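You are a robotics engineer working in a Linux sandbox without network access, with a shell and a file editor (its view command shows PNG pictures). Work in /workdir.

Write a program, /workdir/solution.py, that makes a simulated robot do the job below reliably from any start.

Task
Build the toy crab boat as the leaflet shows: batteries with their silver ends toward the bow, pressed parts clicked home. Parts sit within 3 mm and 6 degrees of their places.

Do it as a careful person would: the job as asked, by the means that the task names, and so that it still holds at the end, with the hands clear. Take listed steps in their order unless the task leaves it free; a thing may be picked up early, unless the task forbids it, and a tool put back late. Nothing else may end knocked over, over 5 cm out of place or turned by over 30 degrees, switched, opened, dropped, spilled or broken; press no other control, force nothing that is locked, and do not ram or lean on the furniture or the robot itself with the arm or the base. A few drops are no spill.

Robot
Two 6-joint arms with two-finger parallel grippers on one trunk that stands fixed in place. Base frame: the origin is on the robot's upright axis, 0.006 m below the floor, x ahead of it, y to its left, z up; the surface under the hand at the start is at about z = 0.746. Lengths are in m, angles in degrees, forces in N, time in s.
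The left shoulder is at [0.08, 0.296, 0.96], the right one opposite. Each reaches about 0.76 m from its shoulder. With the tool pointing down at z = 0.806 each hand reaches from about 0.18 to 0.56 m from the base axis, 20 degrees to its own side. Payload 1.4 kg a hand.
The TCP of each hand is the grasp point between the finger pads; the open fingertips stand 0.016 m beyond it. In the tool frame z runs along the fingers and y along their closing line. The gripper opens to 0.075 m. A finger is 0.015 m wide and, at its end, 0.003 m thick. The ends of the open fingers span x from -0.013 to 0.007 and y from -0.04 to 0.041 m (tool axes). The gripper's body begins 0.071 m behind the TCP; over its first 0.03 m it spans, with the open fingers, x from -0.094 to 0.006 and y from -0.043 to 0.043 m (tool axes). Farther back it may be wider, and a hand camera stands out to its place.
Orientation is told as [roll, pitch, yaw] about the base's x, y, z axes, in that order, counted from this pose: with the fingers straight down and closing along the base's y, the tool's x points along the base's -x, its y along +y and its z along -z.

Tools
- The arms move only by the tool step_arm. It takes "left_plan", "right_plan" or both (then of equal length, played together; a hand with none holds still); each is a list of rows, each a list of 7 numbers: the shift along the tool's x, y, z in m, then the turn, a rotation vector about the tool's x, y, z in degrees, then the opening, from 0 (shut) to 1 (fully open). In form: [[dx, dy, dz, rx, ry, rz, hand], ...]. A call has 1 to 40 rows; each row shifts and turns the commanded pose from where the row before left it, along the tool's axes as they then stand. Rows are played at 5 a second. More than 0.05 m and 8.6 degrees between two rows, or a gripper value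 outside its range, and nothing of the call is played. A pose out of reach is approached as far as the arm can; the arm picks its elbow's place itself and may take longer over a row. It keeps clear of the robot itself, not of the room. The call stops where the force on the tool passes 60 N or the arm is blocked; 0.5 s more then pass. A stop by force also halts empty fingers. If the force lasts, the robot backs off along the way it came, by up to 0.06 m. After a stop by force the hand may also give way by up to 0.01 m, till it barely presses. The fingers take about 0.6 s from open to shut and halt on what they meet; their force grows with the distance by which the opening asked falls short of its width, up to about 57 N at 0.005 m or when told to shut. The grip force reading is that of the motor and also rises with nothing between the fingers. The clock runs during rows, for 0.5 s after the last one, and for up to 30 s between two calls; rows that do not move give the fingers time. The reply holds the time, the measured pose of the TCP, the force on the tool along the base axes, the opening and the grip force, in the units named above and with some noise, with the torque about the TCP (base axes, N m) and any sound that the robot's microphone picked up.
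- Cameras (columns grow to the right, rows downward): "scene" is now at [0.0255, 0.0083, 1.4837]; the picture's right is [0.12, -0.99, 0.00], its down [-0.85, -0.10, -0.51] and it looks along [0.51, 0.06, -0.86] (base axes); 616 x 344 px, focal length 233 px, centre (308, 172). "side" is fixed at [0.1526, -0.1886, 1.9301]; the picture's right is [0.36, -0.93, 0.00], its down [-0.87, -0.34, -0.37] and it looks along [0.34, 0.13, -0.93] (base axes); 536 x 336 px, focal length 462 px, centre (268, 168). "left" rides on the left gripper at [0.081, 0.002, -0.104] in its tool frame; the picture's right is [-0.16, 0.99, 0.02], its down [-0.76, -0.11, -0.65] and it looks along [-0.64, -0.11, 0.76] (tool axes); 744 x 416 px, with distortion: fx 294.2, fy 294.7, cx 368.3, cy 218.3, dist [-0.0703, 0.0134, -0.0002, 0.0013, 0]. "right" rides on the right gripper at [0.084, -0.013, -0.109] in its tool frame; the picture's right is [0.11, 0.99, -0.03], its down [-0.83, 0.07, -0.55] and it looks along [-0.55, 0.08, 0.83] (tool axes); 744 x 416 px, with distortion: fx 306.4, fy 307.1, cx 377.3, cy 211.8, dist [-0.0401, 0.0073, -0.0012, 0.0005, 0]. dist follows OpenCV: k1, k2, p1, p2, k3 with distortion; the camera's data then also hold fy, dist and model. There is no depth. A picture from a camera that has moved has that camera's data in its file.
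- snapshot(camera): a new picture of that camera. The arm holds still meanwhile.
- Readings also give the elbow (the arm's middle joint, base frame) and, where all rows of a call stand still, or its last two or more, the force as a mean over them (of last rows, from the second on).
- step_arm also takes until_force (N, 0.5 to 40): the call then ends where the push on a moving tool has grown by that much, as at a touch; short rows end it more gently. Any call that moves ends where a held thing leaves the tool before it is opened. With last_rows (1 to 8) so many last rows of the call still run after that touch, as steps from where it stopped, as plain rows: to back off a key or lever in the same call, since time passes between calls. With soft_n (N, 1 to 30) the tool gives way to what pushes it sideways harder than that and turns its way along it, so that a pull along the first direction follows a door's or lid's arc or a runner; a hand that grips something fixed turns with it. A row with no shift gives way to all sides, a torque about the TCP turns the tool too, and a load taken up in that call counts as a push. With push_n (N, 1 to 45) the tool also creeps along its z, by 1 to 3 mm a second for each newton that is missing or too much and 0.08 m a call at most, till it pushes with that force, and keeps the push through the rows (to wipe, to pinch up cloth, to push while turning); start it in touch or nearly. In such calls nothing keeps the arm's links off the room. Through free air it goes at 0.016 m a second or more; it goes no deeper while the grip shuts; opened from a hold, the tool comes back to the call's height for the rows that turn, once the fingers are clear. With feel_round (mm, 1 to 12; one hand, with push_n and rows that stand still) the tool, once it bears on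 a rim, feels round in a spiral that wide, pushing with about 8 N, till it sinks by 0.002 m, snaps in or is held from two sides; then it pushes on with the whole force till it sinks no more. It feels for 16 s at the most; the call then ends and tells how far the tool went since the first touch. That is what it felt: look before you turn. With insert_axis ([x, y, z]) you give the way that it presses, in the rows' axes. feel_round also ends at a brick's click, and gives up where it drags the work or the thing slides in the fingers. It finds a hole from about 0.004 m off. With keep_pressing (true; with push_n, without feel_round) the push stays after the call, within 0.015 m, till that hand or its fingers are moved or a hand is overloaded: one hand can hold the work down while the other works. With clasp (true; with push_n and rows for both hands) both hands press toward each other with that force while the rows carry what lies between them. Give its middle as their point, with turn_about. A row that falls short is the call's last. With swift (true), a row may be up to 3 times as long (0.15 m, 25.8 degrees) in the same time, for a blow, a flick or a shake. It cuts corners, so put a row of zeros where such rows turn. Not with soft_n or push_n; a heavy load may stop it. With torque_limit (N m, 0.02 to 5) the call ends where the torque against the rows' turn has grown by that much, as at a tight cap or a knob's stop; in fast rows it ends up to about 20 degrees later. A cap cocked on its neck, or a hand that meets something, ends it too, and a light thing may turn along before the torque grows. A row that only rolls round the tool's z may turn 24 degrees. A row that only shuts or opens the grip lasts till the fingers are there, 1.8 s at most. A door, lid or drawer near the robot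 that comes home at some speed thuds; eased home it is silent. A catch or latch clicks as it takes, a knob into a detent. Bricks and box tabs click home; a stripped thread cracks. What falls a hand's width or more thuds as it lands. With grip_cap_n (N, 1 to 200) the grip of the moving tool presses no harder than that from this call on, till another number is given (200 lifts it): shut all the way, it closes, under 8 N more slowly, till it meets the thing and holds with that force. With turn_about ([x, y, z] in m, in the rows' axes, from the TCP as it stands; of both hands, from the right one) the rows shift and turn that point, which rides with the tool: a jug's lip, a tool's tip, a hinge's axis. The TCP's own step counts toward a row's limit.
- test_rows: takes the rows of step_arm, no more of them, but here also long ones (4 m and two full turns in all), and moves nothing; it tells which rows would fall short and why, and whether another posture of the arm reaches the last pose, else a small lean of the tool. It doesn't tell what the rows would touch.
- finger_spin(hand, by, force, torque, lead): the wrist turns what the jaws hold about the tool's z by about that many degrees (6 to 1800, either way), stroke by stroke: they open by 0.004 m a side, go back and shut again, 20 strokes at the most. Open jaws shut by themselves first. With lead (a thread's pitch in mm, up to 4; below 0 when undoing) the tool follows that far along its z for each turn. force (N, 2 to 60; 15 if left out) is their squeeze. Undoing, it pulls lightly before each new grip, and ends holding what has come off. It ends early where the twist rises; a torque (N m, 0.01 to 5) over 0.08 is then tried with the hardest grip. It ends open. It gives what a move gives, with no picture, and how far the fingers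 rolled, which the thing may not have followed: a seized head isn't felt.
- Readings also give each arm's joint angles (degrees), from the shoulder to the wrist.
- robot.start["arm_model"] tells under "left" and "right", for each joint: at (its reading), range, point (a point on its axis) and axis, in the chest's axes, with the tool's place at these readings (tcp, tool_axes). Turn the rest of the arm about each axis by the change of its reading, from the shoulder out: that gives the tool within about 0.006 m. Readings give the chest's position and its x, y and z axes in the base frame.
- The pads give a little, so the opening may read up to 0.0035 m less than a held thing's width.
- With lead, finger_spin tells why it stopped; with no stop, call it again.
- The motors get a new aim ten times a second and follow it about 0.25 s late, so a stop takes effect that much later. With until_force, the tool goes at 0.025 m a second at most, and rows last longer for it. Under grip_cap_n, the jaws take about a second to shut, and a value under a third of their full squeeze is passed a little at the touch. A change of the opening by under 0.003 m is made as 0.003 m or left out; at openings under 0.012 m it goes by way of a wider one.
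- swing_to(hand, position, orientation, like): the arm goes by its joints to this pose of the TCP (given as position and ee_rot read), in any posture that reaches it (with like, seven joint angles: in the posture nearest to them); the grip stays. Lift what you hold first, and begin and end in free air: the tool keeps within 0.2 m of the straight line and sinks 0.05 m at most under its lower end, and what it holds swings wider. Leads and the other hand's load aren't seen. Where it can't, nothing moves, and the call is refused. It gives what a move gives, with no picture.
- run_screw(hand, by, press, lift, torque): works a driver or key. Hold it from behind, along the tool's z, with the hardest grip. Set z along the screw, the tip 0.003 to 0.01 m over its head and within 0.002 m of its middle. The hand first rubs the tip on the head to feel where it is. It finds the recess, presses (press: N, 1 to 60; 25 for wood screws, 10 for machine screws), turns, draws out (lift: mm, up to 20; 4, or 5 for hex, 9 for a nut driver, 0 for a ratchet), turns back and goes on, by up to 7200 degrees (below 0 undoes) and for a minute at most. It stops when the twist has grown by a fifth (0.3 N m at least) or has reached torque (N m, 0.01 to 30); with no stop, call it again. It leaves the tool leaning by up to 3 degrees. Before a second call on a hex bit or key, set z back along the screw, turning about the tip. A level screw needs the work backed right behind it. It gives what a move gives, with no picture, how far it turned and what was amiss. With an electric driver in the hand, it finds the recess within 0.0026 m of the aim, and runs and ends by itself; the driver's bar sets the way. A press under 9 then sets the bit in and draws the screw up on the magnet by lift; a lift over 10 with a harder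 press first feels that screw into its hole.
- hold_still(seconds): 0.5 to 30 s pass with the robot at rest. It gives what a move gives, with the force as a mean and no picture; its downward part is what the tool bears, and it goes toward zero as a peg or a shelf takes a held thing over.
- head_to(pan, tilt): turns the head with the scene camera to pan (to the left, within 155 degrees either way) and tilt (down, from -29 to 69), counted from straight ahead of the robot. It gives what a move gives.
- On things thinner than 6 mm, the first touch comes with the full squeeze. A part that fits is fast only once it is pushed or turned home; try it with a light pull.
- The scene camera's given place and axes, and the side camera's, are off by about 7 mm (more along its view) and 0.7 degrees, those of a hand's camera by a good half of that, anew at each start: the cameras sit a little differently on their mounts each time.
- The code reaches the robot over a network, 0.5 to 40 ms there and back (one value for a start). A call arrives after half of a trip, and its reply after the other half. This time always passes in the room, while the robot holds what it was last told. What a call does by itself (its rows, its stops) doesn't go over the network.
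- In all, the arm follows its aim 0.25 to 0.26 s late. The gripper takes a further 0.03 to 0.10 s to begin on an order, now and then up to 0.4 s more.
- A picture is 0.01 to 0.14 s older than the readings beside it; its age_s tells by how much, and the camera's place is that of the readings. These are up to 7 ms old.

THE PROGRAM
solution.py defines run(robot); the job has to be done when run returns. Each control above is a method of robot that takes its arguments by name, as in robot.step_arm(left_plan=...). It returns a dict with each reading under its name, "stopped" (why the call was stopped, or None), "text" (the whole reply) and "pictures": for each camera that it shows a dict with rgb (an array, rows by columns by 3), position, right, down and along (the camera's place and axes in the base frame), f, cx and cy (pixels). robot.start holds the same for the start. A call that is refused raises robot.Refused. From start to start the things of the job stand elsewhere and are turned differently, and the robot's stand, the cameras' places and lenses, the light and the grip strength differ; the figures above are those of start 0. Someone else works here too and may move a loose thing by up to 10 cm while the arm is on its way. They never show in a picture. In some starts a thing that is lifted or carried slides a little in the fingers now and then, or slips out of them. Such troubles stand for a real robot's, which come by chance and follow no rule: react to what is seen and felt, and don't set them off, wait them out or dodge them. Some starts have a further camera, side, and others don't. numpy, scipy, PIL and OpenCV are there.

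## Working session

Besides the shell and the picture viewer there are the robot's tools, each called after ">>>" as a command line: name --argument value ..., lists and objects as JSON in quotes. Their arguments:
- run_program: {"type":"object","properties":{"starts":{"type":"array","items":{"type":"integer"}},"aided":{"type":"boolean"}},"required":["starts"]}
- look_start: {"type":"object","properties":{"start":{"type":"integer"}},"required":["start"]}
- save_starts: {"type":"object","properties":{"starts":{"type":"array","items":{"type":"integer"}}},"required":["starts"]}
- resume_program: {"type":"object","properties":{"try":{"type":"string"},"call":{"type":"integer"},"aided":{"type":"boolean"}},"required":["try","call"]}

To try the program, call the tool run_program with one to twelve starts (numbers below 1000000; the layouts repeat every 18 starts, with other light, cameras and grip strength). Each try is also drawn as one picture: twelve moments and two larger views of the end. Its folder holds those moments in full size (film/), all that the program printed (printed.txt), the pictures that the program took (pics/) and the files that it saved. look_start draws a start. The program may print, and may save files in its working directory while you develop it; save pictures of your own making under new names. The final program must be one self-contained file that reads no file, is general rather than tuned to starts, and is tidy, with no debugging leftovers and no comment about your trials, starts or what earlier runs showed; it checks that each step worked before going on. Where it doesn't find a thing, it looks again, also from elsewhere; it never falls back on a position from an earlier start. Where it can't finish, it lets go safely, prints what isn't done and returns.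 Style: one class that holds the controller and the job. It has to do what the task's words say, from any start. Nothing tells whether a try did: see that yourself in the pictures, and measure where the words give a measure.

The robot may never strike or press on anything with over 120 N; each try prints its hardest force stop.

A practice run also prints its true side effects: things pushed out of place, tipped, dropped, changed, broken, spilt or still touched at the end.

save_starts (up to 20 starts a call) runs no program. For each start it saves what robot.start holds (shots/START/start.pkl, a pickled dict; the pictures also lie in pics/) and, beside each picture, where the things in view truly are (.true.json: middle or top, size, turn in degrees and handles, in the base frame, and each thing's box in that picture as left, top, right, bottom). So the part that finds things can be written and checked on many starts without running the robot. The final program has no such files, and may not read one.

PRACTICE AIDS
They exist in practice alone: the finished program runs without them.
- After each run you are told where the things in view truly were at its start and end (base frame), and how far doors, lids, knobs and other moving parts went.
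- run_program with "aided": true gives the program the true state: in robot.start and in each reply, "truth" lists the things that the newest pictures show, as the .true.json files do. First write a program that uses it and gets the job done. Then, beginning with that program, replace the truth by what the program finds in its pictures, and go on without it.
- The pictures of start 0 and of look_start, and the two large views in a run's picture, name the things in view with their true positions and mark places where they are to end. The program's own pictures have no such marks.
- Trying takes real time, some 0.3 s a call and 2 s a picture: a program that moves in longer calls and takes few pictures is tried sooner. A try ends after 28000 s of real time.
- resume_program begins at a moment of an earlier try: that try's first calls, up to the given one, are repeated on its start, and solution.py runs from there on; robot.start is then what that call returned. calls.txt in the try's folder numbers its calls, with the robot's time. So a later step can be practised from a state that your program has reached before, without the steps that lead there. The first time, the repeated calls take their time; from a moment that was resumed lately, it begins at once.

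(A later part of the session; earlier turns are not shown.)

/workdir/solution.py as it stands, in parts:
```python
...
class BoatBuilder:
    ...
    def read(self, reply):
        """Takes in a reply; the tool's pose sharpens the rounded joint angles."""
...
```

View /workdir/dev/v.png

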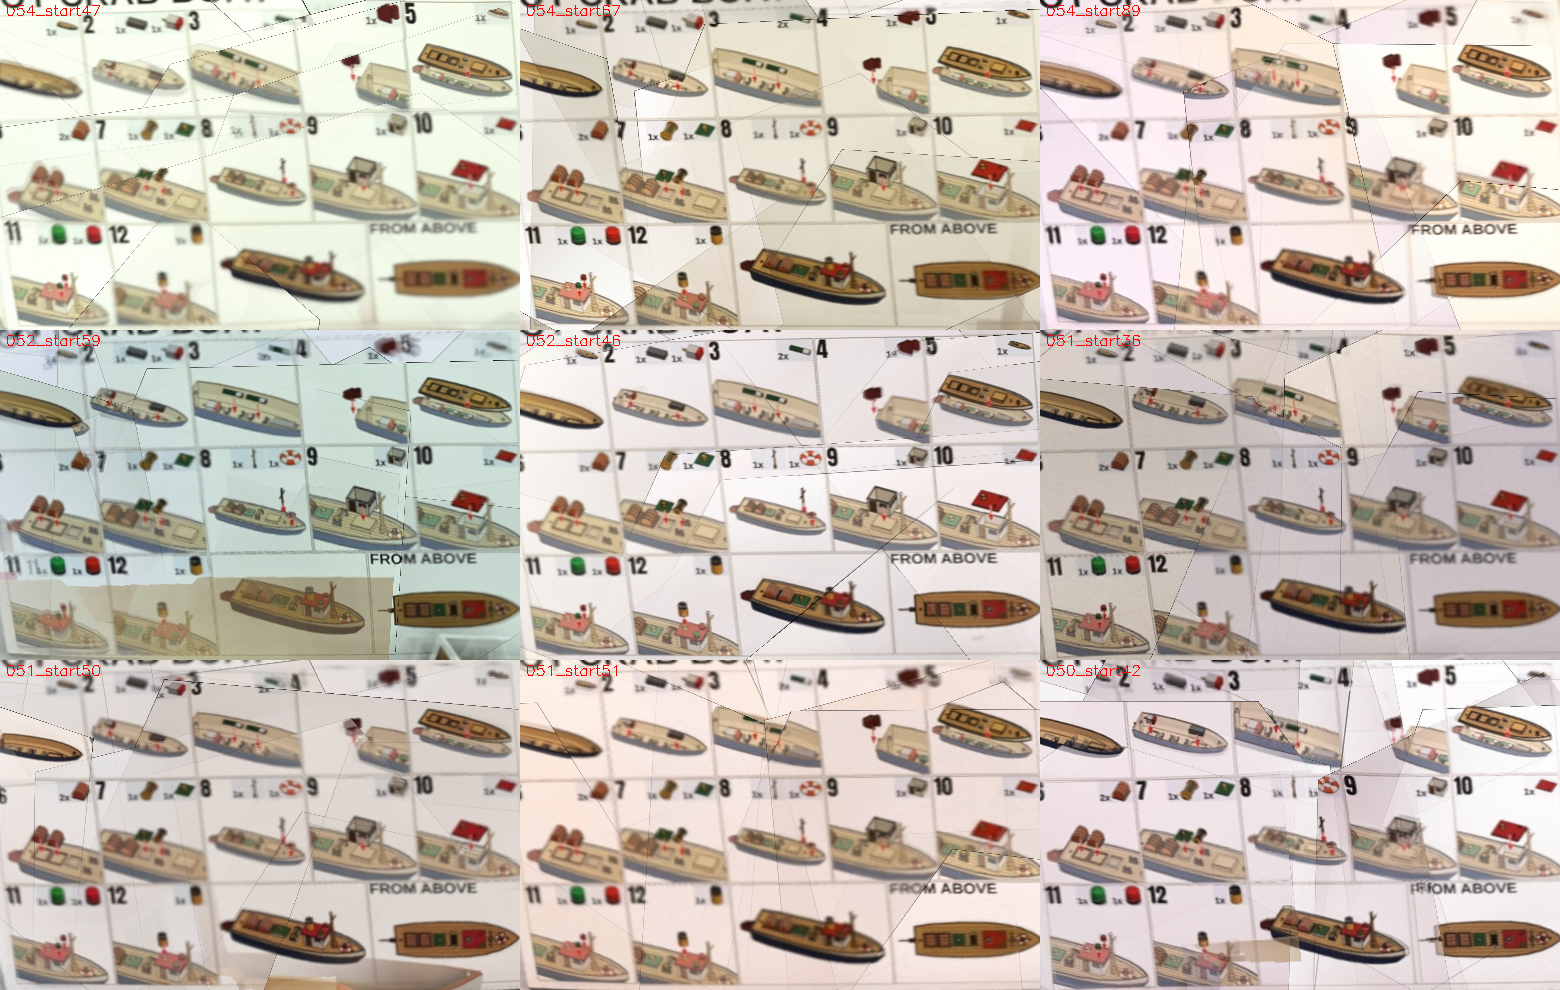

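```bash
cd /workdir && cp -r src /tmp/src_bak9 && cat src/50_plan.py
```

```text
# ---------------------------------------------------------------- keeping clear

def finger_balls():
    balls, z = [], 14.5
    while z > FINGER[0, 0]:
        aft, fore, inner, outer = (np.interp(z, FINGER[:, 0], column) for column in FINGER.T[1:])
        radius = max((outer - inner) / 2, 1.4)
        spacing = 1.2 * radius + 2.2
        balls += [(x, inner + radius, z, radius)
                  for x in np.linspace(aft + radius - 1, fore - radius + 0.5, int((fore - aft) / spacing) + 1)]
        z -= spacing
    return np.array(balls)


# Balls are rows of x, y, z and radius.
FINGER_BALLS = finger_balls()
PALM_BALLS = np.array([(x, y, -78, 19) for x in (-77, -55, -33, -11) for y in (-26, 0, 26)]
                      + [(-44, 0, z, 36) for z in (-110, -140, -170)] + [(x, 0, -120, 15) for x in range(10, 91, 20)])
LINK_BALLS = {2: np.array([(x, 0, 60, 44) for x in (50, 100, 150, 200)] + [(0, 0, 0, 50), (240, 0, 60, 50)]),
              3: np.array([(0, 0, -40, 40), (35, 0, -74, 36), (70, 0, -64, 42), (-25, 0, -74, 32)])}
TRUNK_MESH = mesh_of([block("robot", -40, 0, 320, 800, 700, 900), block("robot", -17, 0, 364, 860, 700, 870),
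                      block("robot", -20, 0, 180, 180, 900, 1550),
                      *[rod("robot", 60, 900, 1020, shift(65, y)) for y in (-300, 300)]])


def obstacles_of(bodies):
    """Search trees of points on the bodies' surfaces, a fine and a coarse one."""
    fine, coarse = [], []
    for body in bodies:
        mesh, plain = body.mesh, body.mesh.paints.max() <= PAINT["robot"]
        if not hasattr(mesh, "dots"):
            mesh.dots = [surface_points(mesh, int(mesh.areas.sum() / (150 if plain else area)) + 9)[0]
                         for area in (2.5, 30)]
        fine.append(carry(body.pose, mesh.dots[0]))
        coarse.append(carry(body.pose, mesh.dots[1]))
    return [cKDTree(np.vstack(points), balanced_tree=False) for points in (fine, coarse)]


def hand_balls(arm, opening, rough=False):
    """The hand, in the tool's frame."""
    finger = FINGER_BALLS + (0, opening / 2, 0, 0)
    if rough:
        finger = np.vstack([finger[finger[:, 3] < 5][::4] + (0, 0, 0, 1), finger[finger[:, 3] >= 5]])
    finger = np.vstack([finger, [(x, opening / 2 + 16, -66, 10) for x in (-84, -57, -31, -4)]])
    return np.vstack([finger, finger * (1, -1, 1, 1), PALM_BALLS, np.r_[carry(arm.mount, (0, 0, -14)), 16]])


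def table_room(poses, balls):
    """For each pose, the height of the lowest ball over the table, which the fingertips may touch."""
    return (poses[:, 2, :3] @ balls[:, :3].T + poses[:, 2, 3:] - balls[:, 3] + 2 * (balls[:, 3] < 2)).min(1)


def ball_room(obstacles, poses, balls, enough, table=True):
    """For each pose, the least distance of the balls from the table and the obstacles, up to enough."""
    centres, radii = carry(poses, balls[:, :3]), balls[:, 3]
    room = np.minimum(table_room(poses, balls) if table else np.full(len(poses), np.inf), enough)
    for low, high in ((25, 60), (5, 25), (0, 5)):
        sized, free = (radii > low) & (radii <= high), room > 0
        if sized.any() and free.any():
            far = obstacles[low > 0].query(centres[free][:, sized], distance_upper_bound=radii[sized].max() + enough)[0]
            room[free] = np.minimum(room[free], (far - radii[sized]).min(-1))
    return room


def link_room(arm, obstacles, tools, enough):
    """For each tool pose, the least distance of the forearm and the wrist from the obstacles, up to enough."""
    frames = arm_frames(arm.root, solve_arm(arm.root, tools))
    return np.min([ball_room(obstacles, frames[:, link], balls, enough) for link, balls in LINK_BALLS.items()], 0)


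def held_balls(arm):
    """What a hand holds, in the tool's frame."""
    count = int(np.clip(arm.held.mesh.areas.sum() / 40, 50, 600))
    return np.c_[carry(arm.grasp, surface_points(arm.held.mesh, count)[0]), np.full(count, 2)]


def sidestep(arm, tool, obstacles):
    """How a part that has just been gripped must be drawn aside, so as not to catch on anything when it is lifted."""
    def room(aside):
        way = pose(at=[*np.linspace(0, aside, 4)[1:] + 6 * Z, *aside + np.outer(np.arange(10, LIFT + 10, 4), Z)]) @ tool
        hand = ball_room(obstacles, way, hand_balls(arm, arm.opening), 5, False)
        part = ball_room(obstacles, way, held_balls(arm), 5, False)
        return min(hand.min(), part[:3].min() + 3, part[3:].min())

    best = 0 * Z if room(0 * Z) > 0 else max(ASIDES, key=room)
    return best * (room(best) > 2.5)


def arm_room(arm, obstacles, postures, opening, enough):
    """For each posture, the least distance of an arm and of what it holds from the obstacles, up to enough."""
    frames, balls = arm_frames(arm.root, postures), hand_balls(arm, opening, True)
    if arm.held:
        balls = np.vstack([balls, held_balls(arm)])
    return np.min([ball_room(obstacles, frames[:, link], some, enough)
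                   for link, some in {6: balls, **LINK_BALLS}.items()], 0)


def find_way(arm, obstacles, start, goal, opening, rng):
    """Postures from start to goal between which the arm can go straight by its joints, or None."""
    ends = np.array([start, goal])
    at_ends, tips = arm_room(arm, obstacles, ends, opening, 30), tool_pose(arm.root, ends)[:, :3, 3]

    def free(one, two, wanted):
        postures = in_steps([one, two], 14, 4)
        gone = length(tool_pose(arm.root, postures)[:, None, :3, 3] - tips)
        needed = np.minimum((0.7 * at_ends - 1 + 0.2 * gone).min(1), wanted)
        return all((arm_room(arm, obstacles, postures[first::4], opening, 30) >= needed[first::4]).all()
                   for first in (2, 0, 1, 3) if first < len(postures))

    for attempt in range(300):
        wanted = max(28 - attempt / 8, 12)
        lifts = np.outer(rng.uniform(0, min(4 * attempt, 45), 2), (0, -1, 0, 0, 0, 0))
        over = ends + lifts + rng.normal(size=(2, 6)) * np.clip(attempt / 4 - 4, 0, 22)
        if attempt % 3 == 2:
            over[:, 3:] = over[rng.integers(2), 3:]
        if (joint_room(over - arm.faults[0]) >= min(0, joint_room(ends - arm.faults[0]).min())).all():
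            if free(*over, wanted) and free(start, over[0], wanted) and free(over[1], goal, wanted):
                return np.array([start, *over, goal]) if attempt else ends
    return None


def camera_room(root, tools, joints):
    """How far the hand's camera is from its own upper arm, and from the column under that."""
    eye = carry(inverse(root) @ tools, (92, 0, -128))
    upper = turn(Z, joints[..., 0]) @ shift(*LINKS[1]) @ turn(Y, joints[..., 1])
    away, along = eye - upper[..., :3, 3], upper[..., :3, 2]
    return np.minimum(length(away - np.clip(dot(away, along), 0, 264)[..., None] * along),
                      length(np.maximum(eye, (-np.inf, -np.inf, 0)))) - 70


def posture_cost(arm, tools):
    """How awkward tool poses are for an arm; infinite where they are out of its reach."""
    joints = solve_arm(arm.root, tools) - arm.faults[0]
    room = np.min([joint_room(joints), 72 - abs(joints[..., 4]), 220 - joints[..., 2] - joints[..., 3],
                   71 + SIDE[arm.hand] * joints[..., 0], camera_room(arm.root, tools, joints)], 0)
    stretch = reach_doubt(joints) + 0.07 * np.clip(62 - joints[..., 2], 0, 15)
    return np.where(room > 1, 24 / (abs(room) + 3) + (joints[..., 4] / 45) ** 4 + stretch, np.inf)


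# ---------------------------------------------------------------- grips

def all_round(centre, width, cost=0, ways=range(0, 180, 15)):
    return [(centre, turn(Z, way)[:3, 0], width, cost) for way in ways]


# Where a part can be held: the point between the pads, the closing line, the width, and a cost.
# A part that swivels on its peg is turned by one of its flats.
FLATS = {"mast": [((0, y, 97.4), X, 3.6, 0) for y in (-19, 19)],
         "rudder": [((-20, 0, 27), Y, 3.6, 0), ((-27, 0, 18), Y, 3.6, 1)]}
HOLDS = {
    "ballast": [((0, 0, 12), Y, 23.6, 0), ((0, 0, 12), X, 53.6, 0), ((0, 0, 7.6), Z, 15.3, 1)],
    "motor": [((0, 0, 12), Y, 23.6, 0), ((0, 0, 14), Y, 23.6, 1.5), ((1.1, 0, 17), X, 29.7, 5), ((0, 0, 9), Z, 18, 1)],
    "battery": [((0, 0, 0), Y, 13.6, 0), ((0, 0, 0), X, 48.4, 3)],
    "rudder": FLATS["rudder"] + all_round((0, 0, 34), 13.4, 5, range(45, 136, 15))
              + [((-14.5, y, 19), turn(Z, -8 * np.sign(y))[:3, 0], 42.4, 4 * abs(y)) for y in (-2.4, -1.7, 1.7, 2.4)]
              + [((1, 0, 30.2), Z, 23.7, 2)],
    "deck": [((46.1, 0, 13), X, 49.4, 1), ((32, 0, 13), Y, 43.2, 3), ((-13.1, 0, 16), Y, 46.6, 0)],
    "creel": [((0, 0, 18), Y, 38.4, 0), ((0, 0, 11.5), X, 30, 4)],
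    "drum": [((0, 0, 0), X, 17.4, 0), ((0, 0, 0), Y, 52, 3)],
    "hatch": all_round((0, 0, 15), 11.6) + [((0, 0, 7), X, 34.1, 3), ((0, 0, 7), Y, 40, 3)],
    "mast": all_round((0, 0, 10), 15.8, 0) + all_round((0, 0, 32), 7.1, 1) + all_round((0, 0, 65), 6.5, 2),
    "ring": [((0, 0, 5.8), X, 35, 0)],
    "wheelhouse": [((0, 0, 33), Y, 50.2, 0), ((0, 0, 33), X, 56.2, 0.5), ((0, 0, 21), Z, 41.8, 2),
                   *[((0, y, 35), Y, 3.3, 3) for y in (-23.4, 23.4)],
                   *[((x, 0, 35), X, 3.3, 3) for x in (-26.4, 26.4)]],
    "roof": all_round((-16.1, 0, 17.5), 11.4, 0.5) + [((0, 0, 8), Y, 55.5, 0)],
    "red light": [((0, 0, 10), X, 12.6, 0), ((0, 0, 13), X, 12.6, 1)],
    "green light": [((0, 0, 10), X, 12.6, 0), ((0, 0, 13), X, 12.6, 1)],
    "stack": [((0, 0, 25), X, 21.4, 0)],
}
PAD_X = -2
PAD = shift(PAD_X, 0, 10)
FINGERTIP = np.array([PAD_X, 0, 15.5])
BACK_OFF = 55
LIFT = 40


def grasp_spread(mesh, grasp):
    """The covariance of a held part's pose: it may have slid along the pads, or turned between them."""
    into = np.kron(np.eye(2), grasp[:3, :3].T)
    return (into @ np.diag([2, 0.5, 2, *np.radians([1.2, 1, 1.2])]) ** 2 @ into.T + swivel_spread(mesh, 0 * Z, Z, 3)
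            + swivel_spread(mesh, (inverse(grasp) @ PAD)[:3, 3], grasp[1, :3], 4))


def grips_of(part, scale, arm, holds=HOLDS):
    """The tool poses, in a part's own frame, in which the hand can hold it."""
    body = obstacles_of([Record(mesh=part.mesh, pose=shift(z=1000))])
    depths, leans = np.array([12, 10, 7, 2]), np.r_[0:360:5, 42.5:360:90, 47.5:360:90]
    hands = pairs(pairs(turn(Y, leans), twofold(Z)), shift(-PAD_X, 0, -depths))
    rows = []
    for centre, line, width, cost in holds[part.kind]:
        down = X if line[2] else -Z
        tools = pose(np.stack([np.cross(line, down), line, down], 1), scale * np.array(centre)) @ hands
        fits = np.all([ball_room(body, shift(z=1000) @ tools, hand_balls(arm, scale * width + gap), 2) > least
                       for gap, least in ((3, 0.3), (12, 1))], 0)
        for gap in (12, 24):
            balls = hand_balls(arm, scale * width + gap)
            fits[fits] = ball_room(body, shift(z=1000) @ tools[fits], balls[balls[:, 2] < -15], 6) > 5
        rows += [(tool, scale * width, cost + (depth / 8) ** 2, scale * np.array(centre))
                 for tool, depth in zip(tools[fits], np.resize(depths, len(tools))[fits])]
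    return Record(**dict(zip(("tools", "widths", "costs", "centres"), map(np.array, zip(*rows)))))


def grip_options(arm, grips, places, rise, wanted=True):
    """The grips that an arm reaches on a part in any of the places, and can lift it by rise with."""
    upward = places[:, 2, :3] @ grips.tools[:, :3, :3]
    grip, place = np.nonzero((upward[..., 2] < 0.1) & (abs(upward[..., 1]) < 0.62) & np.reshape(wanted, (-1, 1)))
    tools = places[place] @ grips.tools[grip]
    tilt, low_eye = angle(tools[:, :3, 2], -Z), np.maximum(0.35 - tools[:, 2, :3] @ unit(arm.mount[:3, 3]), 0)
    cost = posture_cost(arm, tools) + (tilt / 40) ** 2 + (tilt / 55) ** 6 + 12 * tools[:, 2, 1] ** 2 + 12 * low_eye ** 2
    good = np.isfinite(cost)
    ends = np.array([shift(z=rise) @ tools[good], tools[good] @ shift(z=-BACK_OFF)])
    balls = np.vstack([hand_balls(arm, 30)[-len(PALM_BALLS) - 1:] + (0, 0, 0, 2), FINGER_BALLS])
    good[good] = np.isfinite(posture_cost(arm, ends)).all(0) & (table_room(tools[good], balls) > 1.2)
    return Record(grip=grip[good], place=places[place[good]], tool=tools[good], cost=cost[good], rise=rise,
                  opening=np.full(good.sum(), np.nan))


def check_option(arm, grips, options, number, obstacles, gaps):
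    """Adds to an option's cost how tight it is for the hand, with the best of the gaps beside the part."""
    tool, width = options.tool[number], grips.widths[options.grip[number]]
    balls = hand_balls(arm, width)
    room = ball_room(obstacles, tool[None], balls, 2)[0]
    if room > 1.2:
        lifted = shift(z=np.linspace(0, options.rise, 4)) @ tool
        room = min(ball_room(obstacles, lifted, balls, 12).min(), link_room(arm, obstacles, lifted[::3], 12).min())
    best = (np.inf, 0)
    for opening in np.minimum(width + 2 * np.array(gaps), FULL_OPENING) if room > 1.2 else ():
        least = min(room,
                    ball_room(obstacles, tool @ shift(z=[0, -8, -25, -BACK_OFF]), hand_balls(arm, opening), 12).min())
        if least > 1.2:
            best = min(best, (12 / least + 4 * gaps[0] / (opening - width), opening))
    options.cost[number] += best[0]
    options.opening[number] = best[1]


def plan_move(arm, part, start, goals, rise, obstacles, limit=np.inf):
    """The best way for one arm to take a part from start to one of the goals, if it costs less than limit."""
    grips = part.grips
    take = grip_options(arm, grips, start @ lookalikes(part, 10), LIFT)
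    leave = grip_options(arm, grips, goals, rise, np.isin(np.arange(len(grips.costs)), take.grip))
    while len(leave.grip):
        least = np.full((2, len(grips.costs)), np.inf)
        hopes = [options.cost + 3 * np.isnan(options.opening) for options in (take, leave)]
        for row, options, hope in zip(least, (take, leave), hopes):
            np.minimum.at(row, options.grip, hope)
        total = least.sum(0) + grips.costs
        grip = total.argmin()
        if not total[grip] < limit:
            break
        first, second = (np.where(options.grip == grip, hope, np.inf).argmin()
                         for options, hope in zip((take, leave), hopes))
        if np.isnan(leave.opening[second]):
            check_option(arm, grips, leave, second, obstacles, (3.5, 2))
        elif np.isnan(take.opening[first]):
            check_option(arm, grips, take, first, obstacles, (8, 5, 3))
        else:
            twin = inverse(start) @ take.place[first]
            return Record(arm=arm, cost=total[grip], goal=leave.place[second] @ inverse(twin), hold=grips.tools[grip],
                          grip=twin @ grips.tools[grip], centre=carry(twin, grips.centres[grip]),
                          width=grips.widths[grip],
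                          opening=take.opening[first])
    return None


def best_move(arms, part, start, goals, rise, obstacles, limit=np.inf):
    best = None
    for arm in arms:
        best = plan_move(arm, part, start, goals, rise, obstacles, best.cost if best else limit) or best
    return best


def link_costs(arms, part, stops, ends, rise, obstacles=None):
< truncated lines 274-294 >
...turn(Z, rng.uniform(0, 360, len(spots))) @ rests[rng.integers(len(rests), size=len(spots))]
    points, big = surface_points(part.mesh, 150)[0], part.kind in BIG
    may_roll = part.axis is not None or part.kind == "mast"
    stops = stops[inside(top, spots) > 45 + 1.4 * part.mesh.radius * may_roll]
    for some in (points[::25], points):
        placed = carry(stops, some)
        clear = obstacles[1].query(placed * (1, 1, 0.2), distance_upper_bound=18 if big else 22)[0].min(1)
        stops = stops[np.isinf(clear) & (inside(top, placed).min(1) > (-15 if big else 25))][:8 * count]
    return stops[:count]


def reachable_tools(arm, points, obstacles, rng, count):
    """Up to so many random, free tool poses that an arm reaches with its fingertips at one of the points."""
    draws, kept = 5 * count, np.zeros((0, 4, 4))
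    for _ in range(6):
        if len(kept) < 10:
            outward = heading(points[0] - arm.root[:3, 3]) + rng.normal(0, 30, draws)
            turns = turn(Z, outward) @ turn(Y, 180 - 70 * np.sqrt(rng.random(draws))) @ turn(Z,
                                                                                             rng.uniform(0, 360, draws))
        else:
            turns = pose(rng.choice(kept, draws)[:, :3, :3]) @ nudge(rng.normal(size=(draws, 6)) * (0, 0, 0, .06, .06,
                                                                                                    .2))
        tools = pose(at=rng.choice(points, draws)) @ turns @ pose(at=-FINGERTIP)
        tools = tools[np.isfinite(posture_cost(arm, tools))][:count]
        kept = np.vstack([kept, tools[ball_room(obstacles, tools, hand_balls(arm, 0, True), 1) > 0]])
        if len(kept) >= count:
            break
    return kept[:count]


def pinch(points, facing, half):
    """How the pads would close, from half an opening, on points in the tool's frame that face so far along y.

    Gives a cost, which is 10 if they can't hold them, and the middle and the width of what they hold."""
    x, y, z = points.T
    level = (abs(x - PAD_X) < 5) & (abs(z - 6) < 9)
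    between = level & (abs(y) < half)
    if between.sum() < 8 or (level & (abs(abs(y) - half - 2) < 2)).any():
        return 10, 0, 0
    y, facing, on_pad = y[between], facing[between], points[between, ::2]
    touched = y > y.max() - 0.8, y < y.min() + 0.8
    square = min(facing[touched[0]].max(), -facing[touched[1]].min())
    askew = length(on_pad[touched[0]].mean(0) - on_pad[touched[1]].mean(0)) / (np.ptp(y) + 4)
    return min(20 * (1 - square) + 8 * askew, 10), (y.max() + y.min()) / 2, np.ptp(y)


def check_snatch(move, own, obstacles):
    """Adds to a rough grip's cost how awkward and how tight it is, with the best opening."""
    way, room, move.opening = np.array([*move.tool @ shift(z=[0, -8, -25, -BACK_OFF]),
                                        shift(z=LIFT) @ move.tool]), 1.5, 0
    for opening in np.minimum(move.width + np.array([10, 18, 28]), FULL_OPENING):
        balls = hand_balls(move.arm, opening)
        closing = np.vstack([hand_balls(move.arm, gap) for gap in np.linspace(move.width, opening, 5)])
        least = ball_room(obstacles, way[:1], closing, 8)[0]
        if least > room:
            least = min(least, ball_room(obstacles, way, balls, 8).min(), ball_room(own, way[:-1], balls, 8).min())
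        if least > room:
            room, move.opening = least, opening
    move.cost += posture_cost(move.arm, way).max() + 14 / room if move.opening else np.inf


def plan_snatch(arm, part, obstacles, rng):
    """A rough grip on a part that lies where no proper one can be had; it will do to carry the part nearer."""
    points, faces = surface_points(part.mesh, int(np.clip(part.mesh.areas.sum() / 3, 800, 3000)))
    normals = part.mesh.normals[faces]
    inner = rng.integers(len(points), size=20000)
    inner = carry(part.pose, points[inner] - rng.uniform(0, 9, (len(inner), 1)) * normals[inner])
    tools = reachable_tools(arm, inner, obstacles, rng, 15000) @ shift(z=4.5)
    own, good = obstacles_of([part]), []
    for _ in range(4):
        tools = shift(z=np.maximum(2.5 - table_room(tools, hand_balls(arm, 40)), 0)) @ tools
        tools = tools[np.isfinite(posture_cost(arm, np.array([tools, shift(z=LIFT) @ tools]))).all(0)]
        tools = tools[ball_room(obstacles, tools, hand_balls(arm, 20), 2) > 1.5][:1500 if good else None]
        found, enough = [], len(good) + 60
        for tool, half in zip(tools, itertools.cycle((14, 25, 50))):
            into = inverse(tool) @ part.pose
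            near, facing = carry(into, points), normals @ into[1, :3]
            cost, middle, width = pinch(near, facing, half)
            if cost < 9 and width < 62:
                missed = np.array([pinch(near + 3 * way - middle * Y, facing, width / 2 + 9) for way in (X, -X, Z, -Z)])
                cost += missed[:, 0].sum() / 2 + np.minimum(abs(missed[:, 2] - width), 8).sum() / 4 + 8 * tool[2,
                                                                                                               1] ** 2
                cost += length(carry(into, part.mesh.middle) - (PAD_X, middle, 8)) / 8
                found.append(Record(arm=arm, cost=cost, tool=tool @ shift(y=middle), centre=None, width=width))
        for move in sorted(found, key=lambda move: move.cost)[:2500]:
            if len(good) < enough:
                check_snatch(move, own, obstacles)
                good += [move] * int(np.isfinite(move.cost))
        good = sorted(good, key=lambda move: move.cost)[:30]
        if not good:
            return None
        tools = rng.choice([move.tool for move in good], 4000) @ PAD
        tools = tools @ nudge(rng.normal(size=(len(tools), 6)) * (2, 1, 2, 0.06, 0.06, 0.12)) @ inverse(PAD)
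    good[0].grip = inverse(part.pose) @ good[0].tool
    return good[0]


def best_touch(arm, part, tools, costs, strokes, obstacles):
    """The best of the poses in which the shut fingers can come down on a part and then make a stroke."""
    best, balls = None, hand_balls(arm, 0)
    costs = np.where(ball_room(obstacles, tools, balls, 2) > 1.5, costs, np.inf)
    for number in np.argsort(costs)[:min(np.isfinite(costs).sum(), 5000)]:
        if best and costs[number] + 2 > best.cost:
            break
        stroke = strokes[number]
        way = pose(at=[BACK_OFF * Z, 20 * Z, 0 * Z, stroke / 3, stroke * 2 / 3, stroke,
                       stroke + LIFT * Z]) @ tools[number]
        room = ball_room(obstacles, way, balls, 7).min()
        cost = costs[number] + 14 / max(room, 1)
        if room > 1.5 and np.isfinite(posture_cost(arm, way)).all() and (not best or cost < best.cost):
            best = Record(arm=arm, cost=cost, grip=inverse(part.pose) @ tools[number], stroke=stroke, opening=0)
    return best


def plan_tamp(arm, part, point, obstacles, rng):
    """A pose in which the shut fingers can press down on a point of a part; they lie across a round one."""
    tools = reachable_tools(arm, carry(part.pose, [point]) + 4 * Z, obstacles, rng, 3000)
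    costs = posture_cost(arm, tools) + (angle(tools[:, :3, 2], -Z) / 10) ** 2
    if part.axis is not None:
        axis = part.pose[:3, :3] @ part.axis
        edgeways = axis if abs(axis[2]) < 0.5 else unit(np.cross(Z, (part.pose - arm.root)[:3, 3]))
        costs += 20 * (tools[:, :3, 0] @ edgeways) ** 2
    return best_touch(arm, part, tools, costs, np.zeros((len(tools), 3)), obstacles)


def rake_strokes(arm, middle, skin, top, obstacles):
    """For all directions, the free stroke that makes a part easiest to take, and what is gained by it."""

    def trouble(points):
        outward = (points - arm.root[:3, 3]) * (1, 1, 0)
        reach, crowd = length(outward), [70 - 100 * obstacles[1].query(points + far * (Z - unit(outward)))[0] / far
                                         for far in (20, 45, 70, 95)]
        return sum(np.maximum(excess, 0) for excess in (reach - 540, 240 - reach, 60 - inside(top, points), *crowd))

    strokes = turn(Z, np.arange(0, 360, 10))[:, None, :3, 0] * np.arange(0, 71, 5)[:, None]
    upper = skin[skin[:, 2] > skin[:, 2].min() + 5][::100]
    room = obstacles[0].query(upper + strokes[:, :, None], distance_upper_bound=9)[0].min(2)
    gains = (trouble(middle) - trouble(middle + strokes) + length(strokes) / 10) * np.cumprod(room > min(room[0, 0] - 1,
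                                                                                                         8), 1)
    return strokes[np.arange(len(strokes)), gains.argmax(1)], gains.max(1)


def plan_rake(arm, part, top, obstacles, rng):
    """A stroke of the shut fingers that brings a part to where it is easier to take.

    They hook behind it if they can; otherwise they bear on its top."""
    middle, skin = carry(part.pose, part.mesh.middle), carry(part.pose, surface_points(part.mesh, 20000)[0])
    strokes, gains = rake_strokes(arm, middle, skin, top, obstacles)
    tools = reachable_tools(arm, rng.normal(skin, (8, 8, 4)), obstacles, rng, 15000)
    if gains.max() < 3 or not len(tools):
        return None
    chosen = rng.choice(len(gains), len(tools), p=gains ** 2 / (gains @ gains))
    strokes, gains, ways = strokes[chosen], gains[chosen], unit(strokes[chosen])
    balls, across, relief = hand_balls(arm, 0), np.cross(Z, ways), np.zeros((300, 300))
    balls = balls[balls[:, 2] > -45]
    bottoms = carry(tools, balls[:, :3]) - np.outer(balls[:, 3], Z)

    def cells(points):
        return tuple(np.moveaxis(np.clip(points - middle + 150, 0, 299).astype(int), -1, 0)[:2])

    def rises(ahead, aside=0):
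        """How far each ball has to rise to be clear of the part and the table, with the fingers shifted so far."""
        return relief[cells(bottoms + (ahead * ways + aside * across)[:, None])] - bottoms[..., 2]

    np.maximum.at(relief, cells(skin), skin[:, 2])
    relief = cv2.dilate(relief, np.ones((3, 3)))
    rest, floor = np.maximum(rises(0), rises(3)).max(1), -bottoms[..., 2].min(1)
    beside = np.array([np.maximum(rises(8, aside), rises(16, aside)).max(1) for aside in (-4, 0, 4)])
    grip = 0.3 + 0.7 * np.clip((beside.min(0) - rest) / 5, 0, 1)
    touching = bottoms[np.arange(len(tools)), rises(10).argmax(1)]
    tools = shift(z=rest + 0.5) @ tools
    costs = (posture_cost(arm, tools) / 4 + (dot(touching - middle, across) / 4) ** 2 + 5 * np.ptp(beside,
                                                                                                   axis=0) * (1 - grip)
             - 3 * np.sqrt(gains) * grip)
    move = best_touch(arm, part, tools, np.where(beside.min(0) > floor + 4, costs, np.inf), strokes, obstacles)
    if move:
        move.grip = inverse(part.pose) @ shift(z=3) @ part.pose @ move.grip
    return move


def cheapest(moves):
    return min(filter(None, moves), key=lambda move: move.cost, default=None)


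def plan_view(arm, points, bodies, obstacles, others, distance, rng):
    """A posture from which an arm's camera sees the points, from another side than the other cameras, or None."""
    count, middle = 20000, points.mean(0)
    toward = unit(rng.normal(size=(count, 3)))
    toward[:, 2] = -abs(toward[:, 2])
    far = distance * rng.triangular(0.8, 0.8, 3.5, count)
    facing = turn(Z, heading(toward)) @ turn(Y, angle(toward, Z)) @ turn(Z, rng.uniform(0, 360, count))
    aside = rng.uniform((-22, -28), (3, 28), (count, 2))
    cameras = pose(at=middle - far[:, None] * toward) @ facing @ turn(X, aside[:, 0]) @ turn(Y, aside[:, 1])
    tools = cameras @ inverse(arm.mount)
    cost = posture_cost(arm,
                        tools) / 4 + 2 * far / distance + (toward[:, 2] + 0.65) ** 2 * 4 + (toward[:, 2] > -0.25) * 5
    for other in others:
        way = unit(middle - other)
        cost += 4 * (toward @ way) ** 4 + 5 * (toward[:, :2] @ way[:2]) ** 2
    reached = np.isfinite(cost)
    for point in rng.choice(points, 12):
        cost[reached] += (cast(point, -toward[reached], bodies)[0] < far[reached]) / 2
    order = np.argsort(cost)[:min(np.isfinite(cost).sum(), 4000)]
    best = Record(cost=np.inf, posture=None)
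    for first in range(0, len(order), 40):
        some = order[first:first + 40]
        if cost[some[0]] > best.cost or first >= 800 and best.posture is not None:
            break
        postures = solve_arm(arm.root, tools[some])
        free = np.all([arm_room(arm, obstacles, postures - (0, raised, 0, 0, 0, 0), arm.asked, 30) > 24
                       for raised in (0, 10, 22)], 0)
        for number, posture in zip(some[free], postures[free]):
            view = Record(**vars(arm.lens))
            view.pose, view.robot = cameras[number], arm_bodies(arm_frames(arm.root, posture), arm.asked, arm.mount,
                                                                True)
            share = in_sight(view, points, bodies, 15).mean()
            if share > 0.2 and cost[number] + 4 * (1 - share) < best.cost:
                best = Record(cost=cost[number] + 4 * (1 - share), posture=posture, arm=arm)
    return best


# ---------------------------------------------------------------- the leaflet's steps

def cocked(part, height):
    """The four ways in which a part can lie in its seat with one side still on a rim of this height."""
    along, across = np.degrees(np.minimum(height / np.ptp(part.mesh.corners, axis=0)[:2], 0.25))
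    tilts = np.vstack([turn(Y, [-along, along]), turn(X, [across, -across])])
    return shift([1, -1, 0, 0], [0, 0, 1, -1], height / 2) @ tilts


def new_step(kind, base, at, entry, drop=0, press=()):
    """A part, what it sits on and where, how far over its seat it begins to go in, how far it may sink by itself,
    and where on it to press, if it has to click."""
    return Record(kind=kind, base=base, at=np.array(at), entry=entry, drop=drop, press=np.array(press))


STEPS = [
    new_step("ballast", "hull", (58.0, 0, 25.5), 5, drop=2),
    new_step("motor", "hull", (-123.3, 0, 25.5), 6, press=[(1, 0, 17.4)]),
    new_step("battery", "hull", (-66.2, 0, 36), 11.4, press=[(0, 0, 6.8)]),
    new_step("battery", "hull", (-6.1, 0, 36), 11.4, press=[(0, 0, 6.8)]),
    new_step("rudder", "hull", (-190.5, 0, 22.8), 18.3),
    new_step("deck", "hull", (0, 0, 69.4), 7.6, press=[(4, 0, 4.2), (-136, 0, 4.2), (60, 0, 17.3)]),
    new_step("creel", "deck", (-96.2, 0, 4.2), 5.4, drop=1),
    new_step("creel", "deck", (-136.3, 0, 4.2), 5.4, drop=1),
    new_step("drum", "deck", (-13.1, 0, 19.5), 14),
    new_step("hatch", "deck", (-54.1, 0, 5.3), 5.7),
    new_step("ring", "deck", (124.2, 0, 4.2), 15, drop=4),
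    new_step("mast", "deck", (94.1, 0, 4.2), 12),
    new_step("wheelhouse", "deck", (46.1, 0, 4.2), 13),
    new_step("roof", "wheelhouse", (0, 0, 36), 6, press=[(2, 0, 10.2), (-16.1, 0, 22.2)]),
    new_step("red light", "roof", (20.1, 18, 10.2), 8, press=[(0, 0, 16.5)]),
    new_step("green light", "roof", (20.1, -18, 10.2), 8, press=[(0, 0, 16.5)]),
    new_step("stack", "roof", (-16.1, 0, 10.2), 12),
]
```

```bash
cd /workdir && grep -n -B1 -E '^ {44,}\S' src/30_mesh.py src/35_shapes.py src/37_robot.py src/45_find.py src/20_camera.py | head -70
```

```text
src/30_mesh.py-66-    rings = [np.repeat(oblong(long - 2 * radius, wide - 2 * radius, z), 3, 0) + out * radius * np.c_[np.cos(a),
src/30_mesh.py:67:                                                                                                     np.sin(a), 0 * a]
--
src/30_mesh.py-133-    out, round_about = np.sqrt((run[face] - steps) / mesh.areas[face])[:, None], np.arange(count)[:,
src/30_mesh.py:134:                                                                                                  None] * 0.618034 % 1
--
src/35_shapes.py-28-            *[solid for x in (-165.4, 145.1) for solid in (rod("wood", post, floor, rim, shift(x)),
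src/35_shapes.py:29:                                                           peg("wood", x, 0, pin, rim, 77, 1))],
--
src/37_robot.py-10-    rings = [[(x, side * y, z + margin) for x, y in ((fore + margin, outer + margin), (aft - margin, outer + margin),
src/37_robot.py:11:                                                     (aft - margin, inner), (fore + margin, inner))][::side]
--
src/45_find.py-56-        faces = faces[(dot(body.mesh.normals @ into[:3, :3].T, corners[faces[:, 0]]) < 0) & (corners[faces,
src/45_find.py:57:                                                                                                     2] > 2).all(1)]
--
src/45_find.py-239-        steps = rng.normal(size=(40, 6)) * size * [3 + 4 * big, 3 + 4 * big, lean / 4,
src/45_find.py:240:                                                   *np.radians([lean, lean, 10 - 6 * long])]
--
src/45_find.py-262-    place = middle @ pose(Rotation.align_vectors([Z],
src/45_find.py:263:                                                 [ups[ups[:, 2].argmax()]])[0].as_matrix()) @ inverse(middle) @ place
--
src/20_camera.py-168-        slope = tie.T @ (astray * trust) + np.r_[a.T @ error - mixed @ (own @ (b.T @ error)),
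src/20_camera.py:169:                                                 (faults - mean) / spread ** 2]
```

```bash
cd /workdir && sed -n 60,70p src/30_mesh.py; sed -n 126,135p src/30_mesh.py; sed -n 50,60p src/45_find.py; sed -n 256,266p src/45_find.py; sed -n 272,296p src/50_plan.py; cat dev/sub.py; grep -n "\.ends\|\.share\|\.lines\|\.force\b\|\.squeeze" src/*.py; python3 - <<'E'
import ast,re
s=open('/workdir/solution.py').read().split('\n')
for i,l in enumerate(s):
    if re.match(r'^ {13,}\S',l) and s[i-1].rstrip().endswith(',') and len(l.strip())<32: print(i,s[i-1],'\n',l)
E
```

```text
    return loft([oblong(long, wide, low), oblong(long, wide, high)], paint, shift(x, y))


def cushion(paint, x, long, wide, high, radius):
    """A block with rounded edges."""
    a = np.radians([b + c for b in (0, 90, 180, 270) for c in (0, 45, 90)])
    rings = [np.repeat(oblong(long - 2 * radius, wide - 2 * radius, z), 3, 0) + out * radius * np.c_[np.cos(a),
                                                                                                     np.sin(a), 0 * a]
             for out, z in ((0.05, 0), (0.7, 0.3 * radius), (1, radius), (1, high - radius), (0.7, high - 0.3 * radius),
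                            (0.05, high))]
    return loft(rings, paint, shift(x))

def surface_points(mesh, count):
    """Points spread evenly over a mesh, and the faces that they lie on."""
    run = np.cumsum(mesh.areas)
    steps = (np.arange(count) + 0.5) * run[-1] / count
    face = np.searchsorted(run, steps)
    a, b, c = mesh.corners[mesh.faces[face].T]
    out, round_about = np.sqrt((run[face] - steps) / mesh.areas[face])[:, None], np.arange(count)[:,
                                                                                                  None] * 0.618034 % 1
    return a + out * (b - a + round_about * (c - b)), face
    """The pixels that bodies cover."""
    mask = np.zeros(view.rgb.shape[:2], np.uint8)
    for body in bodies:
        into = inverse(view.pose) @ body.pose
        corners = carry(into, body.mesh.corners)
        faces = body.mesh.faces
        faces = faces[(dot(body.mesh.normals @ into[:3, :3].T, corners[faces[:, 0]]) < 0) & (corners[faces,
                                                                                                     2] > 2).all(1)]
        for triangle in np.round(to_pixels(view, corners)).astype(np.int32)[faces]:
            cv2.fillConvexPoly(mask, triangle, 1)
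    return cv2.dilate(mask, np.ones((5, 5), np.uint8)) > 0


def levelled(thing, place):
    """The pose nearest to a given one in which a thing lies as it would on a level top."""
    ups = (thing.rests[:, 2, :3] @ lookalikes(thing, 2)[:, :3, :3]).reshape(-1, 3) @ place[:3, :3].T
    middle = pose(at=carry(place, thing.mesh.middle))
    place = middle @ pose(Rotation.align_vectors([Z],
                                                 [ups[ups[:, 2].argmax()]])[0].as_matrix()) @ inverse(middle) @ place
    lowest = carry(place, thing.mesh.corners)[:, 2].min()
    return shift(z=-lowest * (lowest < 3)) @ place


def link_costs(arms, part, stops, ends, rise, obstacles=None):
    """For each stop in the open, about what it costs to move a part between there and one of the ends."""
    grips, costs = part.grips, np.full(len(stops), np.inf)
    for arm in arms:
        options, least = grip_options(arm, grips, ends, rise), np.full(len(grips.costs), np.inf)
        order = np.argsort(options.cost + grips.costs[options.grip])
        if not obstacles:
            np.minimum.at(least, options.grip, options.cost + 3)
        for number in np.r_[order[:200], order[200::len(order) // 300 + 1]]:
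            if options.cost[number] + 4 < least[options.grip[number]]:
                check_option(arm, grips, options, number, obstacles, (4,))
                least[options.grip[number]] = min(least[options.grip[number]], options.cost[number])
        for number, stop in enumerate(stops if np.isfinite(least).any() else ()):
            there = grip_options(arm, grips, stop @ lookalikes(part, 20), LIFT, np.isfinite(least))
            costs[number] = np.min(there.cost + (least + grips.costs)[there.grip], initial=costs[number])
    return costs


def free_stops(part, rests, top, obstacles, rng, count):
    """Random poses in which a part can be put down on the table, clear of everything."""
    spots = np.c_[rng.triangular((200, -520), (380, 0), (650, 520), (30000, 2)), np.zeros(30000)]
    stops = pose(at=spots) @ turn(Z, rng.uniform(0, 360, len(spots))) @ rests[rng.integers(len(rests), size=len(spots))]
    points, big = surface_points(part.mesh, 150)[0], part.kind in BIG
    may_roll = part.axis is not None or part.kind == "mast"
def sub(f,*pairs):
    f='/workdir/'+f;s=open(f).read()
    for a,b in zip(pairs[::2],pairs[1::2]):
        if isinstance(a,tuple):
            i=s.index(a[0]);j=s.index(a[1],i+1) if a[1] else len(s);s=s[:i]+b+s[j:]
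        else:
            assert a in s,(f,a);s=s.replace(a,b)
    open(f,'w').write(s)
src/60_control.py:51:            arm.opening, arm.squeeze = 1000 * reply[hand + "_opening"], reply[hand + "_grasp_force"]
src/60_control.py:52:            arm.force = np.array(reply[hand + "_contact_force"])
318     essential, good = cv2.findEssentialMat(one[0][rows, :2], two[0][best[rows], :2], np.eye(3), 
                                            cv2.USAC_FAST, 0.999, 1 / 300)
387         slope = tie.T @ (astray * trust) + np.r_[a.T @ error - mixed @ (own @ (b.T @ error)), 
                                                  (faults - mean) / spread ** 2]
461     rings = [np.repeat(oblong(long - 2 * radius, wide - 2 * radius, z), 3, 0) + out * radius * np.c_[np.cos(a), 
                                                                                                      np.sin(a), 0 * a]
463              for out, z in ((0.05, 0), (0.7, 0.3 * radius), (1, radius), (1, high - radius), (0.7, high - 0.3 * radius), 
                             (0.05, high))]
476     return loft([oblong(long, wide, low), oblong(long, wide, high), oblong(*inner, high), oblong(*inner, low)], 
                 paint, shift(x), hollow=True)
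528     out, round_about = np.sqrt((run[face] - steps) / mesh.areas[face])[:, None], np.arange(count)[:, 
                                                                                                   None] * 0.618034 % 1
856     return Record(points=carry(inverse(to_camera), points[shows]), along=along[shows] @ to_camera[:3, :3], 
                   contrast=contrast,
881     return across, dot(pixels, across)[:, None] + np.take_along_axis(offset, best, 1), np.take_along_axis(worth, best, 
                                                                                                           1)
913                 lines.append(Record(view=view, body=body, edges=edges, across=across, spots=spots, worth=worth, 
                                     stretch=1.0))
1010     wedge = slab("any", [(0, 0), (lean + 30, 0), (lean + 30, 310), (lean, 310)], -along[-1] - 25, 25 - along[0], 
                  ALONG_Y)
1022         faces = faces[(dot(body.mesh.normals @ into[:3, :3].T, corners[faces[:, 0]]) < 0) & (corners[faces, 
                                                                                                      2] > 2).all(1)]
1114     inner = np.bincount(patches[(abs(points[..., 0] - 550) < 200) & (abs(points[..., 1] + 50) < 450)], 
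                         minlength=len(sizes))
1249     return max([found] + [fitted(views, thing, place, scene, lean) for place in found.pose @ thing.mimics], 
                key=lambda one: one.score)
1545                           grip=twin @ grips.tools[grip], centre=carry(twin, grips.centres[grip]), 
                           width=grips.widths[grip],
1546                           width=grips.widths[grip], 
                           opening=take.opening[first])
1596             turns = turn(Z, outward) @ turn(Y, 180 - 70 * np.sqrt(rng.random(draws))) @ turn(Z, 
                                                                                              rng.uniform(0, 360, draws))
1599             turns = pose(rng.choice(kept, draws)[:, :3, :3]) @ nudge(rng.normal(size=(draws, 6)) * (0, 0, 0, .06, .06, 
                                                                                                     .2))
1659                 cost += missed[:, 0].sum() / 2 + np.minimum(abs(missed[:, 2] - width), 8).sum() / 4 + 8 * tool[2, 
                                                                                                                1] ** 2
1716     gains = (trouble(middle) - trouble(middle + strokes) + length(strokes) / 10) * np.cumprod(room > min(room[0, 0] - 1, 
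                                                                                                          8), 1)
1750     costs = (posture_cost(arm, tools) / 4 + (dot(touching - middle, across) / 4) ** 2 + 5 * np.ptp(beside, 
                                                                                                    axis=0) * (1 - grip)
1792             view.pose, view.robot = cameras[number], arm_bodies(arm_frames(arm.root, posture), arm.asked, arm.mount, 
                                                                 True)
1901         taken = self.call("swing_to", hand=arm.hand, position=(tool[:3, 3] / 1000).tolist(), 
                           orientation=angles.tolist())
2050             plan = plan_view(arm, points, self.others(part), self.obstacles(arm), [view.pose[:3, 3] for view in views], 
                              distance, self.rng)
2190                               for hand, fault, read, aim, mount in zip(self.arms, faults.reshape(2, -1, 6), joints, 
                                                                        aims, mounts)])
2229         for kinds, stretch in ((["hull on slipway", "hull", "slipway"], 0.06), (["deck"] * 2, 0.02), 
                                (["rack"] * 2, 1e-6)):
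2398         allowed = np.less(np.transpose(apart(tool_pose(arm.root, aims), tool_pose(arm.root, arm.joints))), 
                           MOST_LEAD).all(1)
2487                     if not self.push(arm, point, [*np.linspace(last, force, 3 + int(length(force - last)))[1:], force], 
                                      aim):
2701         return Record(part=part, goals=shift(z=step.drop) @ self.goal_of(step) @ lookalikes(part, 10), 
                       rise=step.entry + 25,
2727             first, tried = best_move(arms, part, part.pose, stops[number] @ lookalikes(part, 10), LIFT, obstacles, 
                                      limit), tried + 1
```

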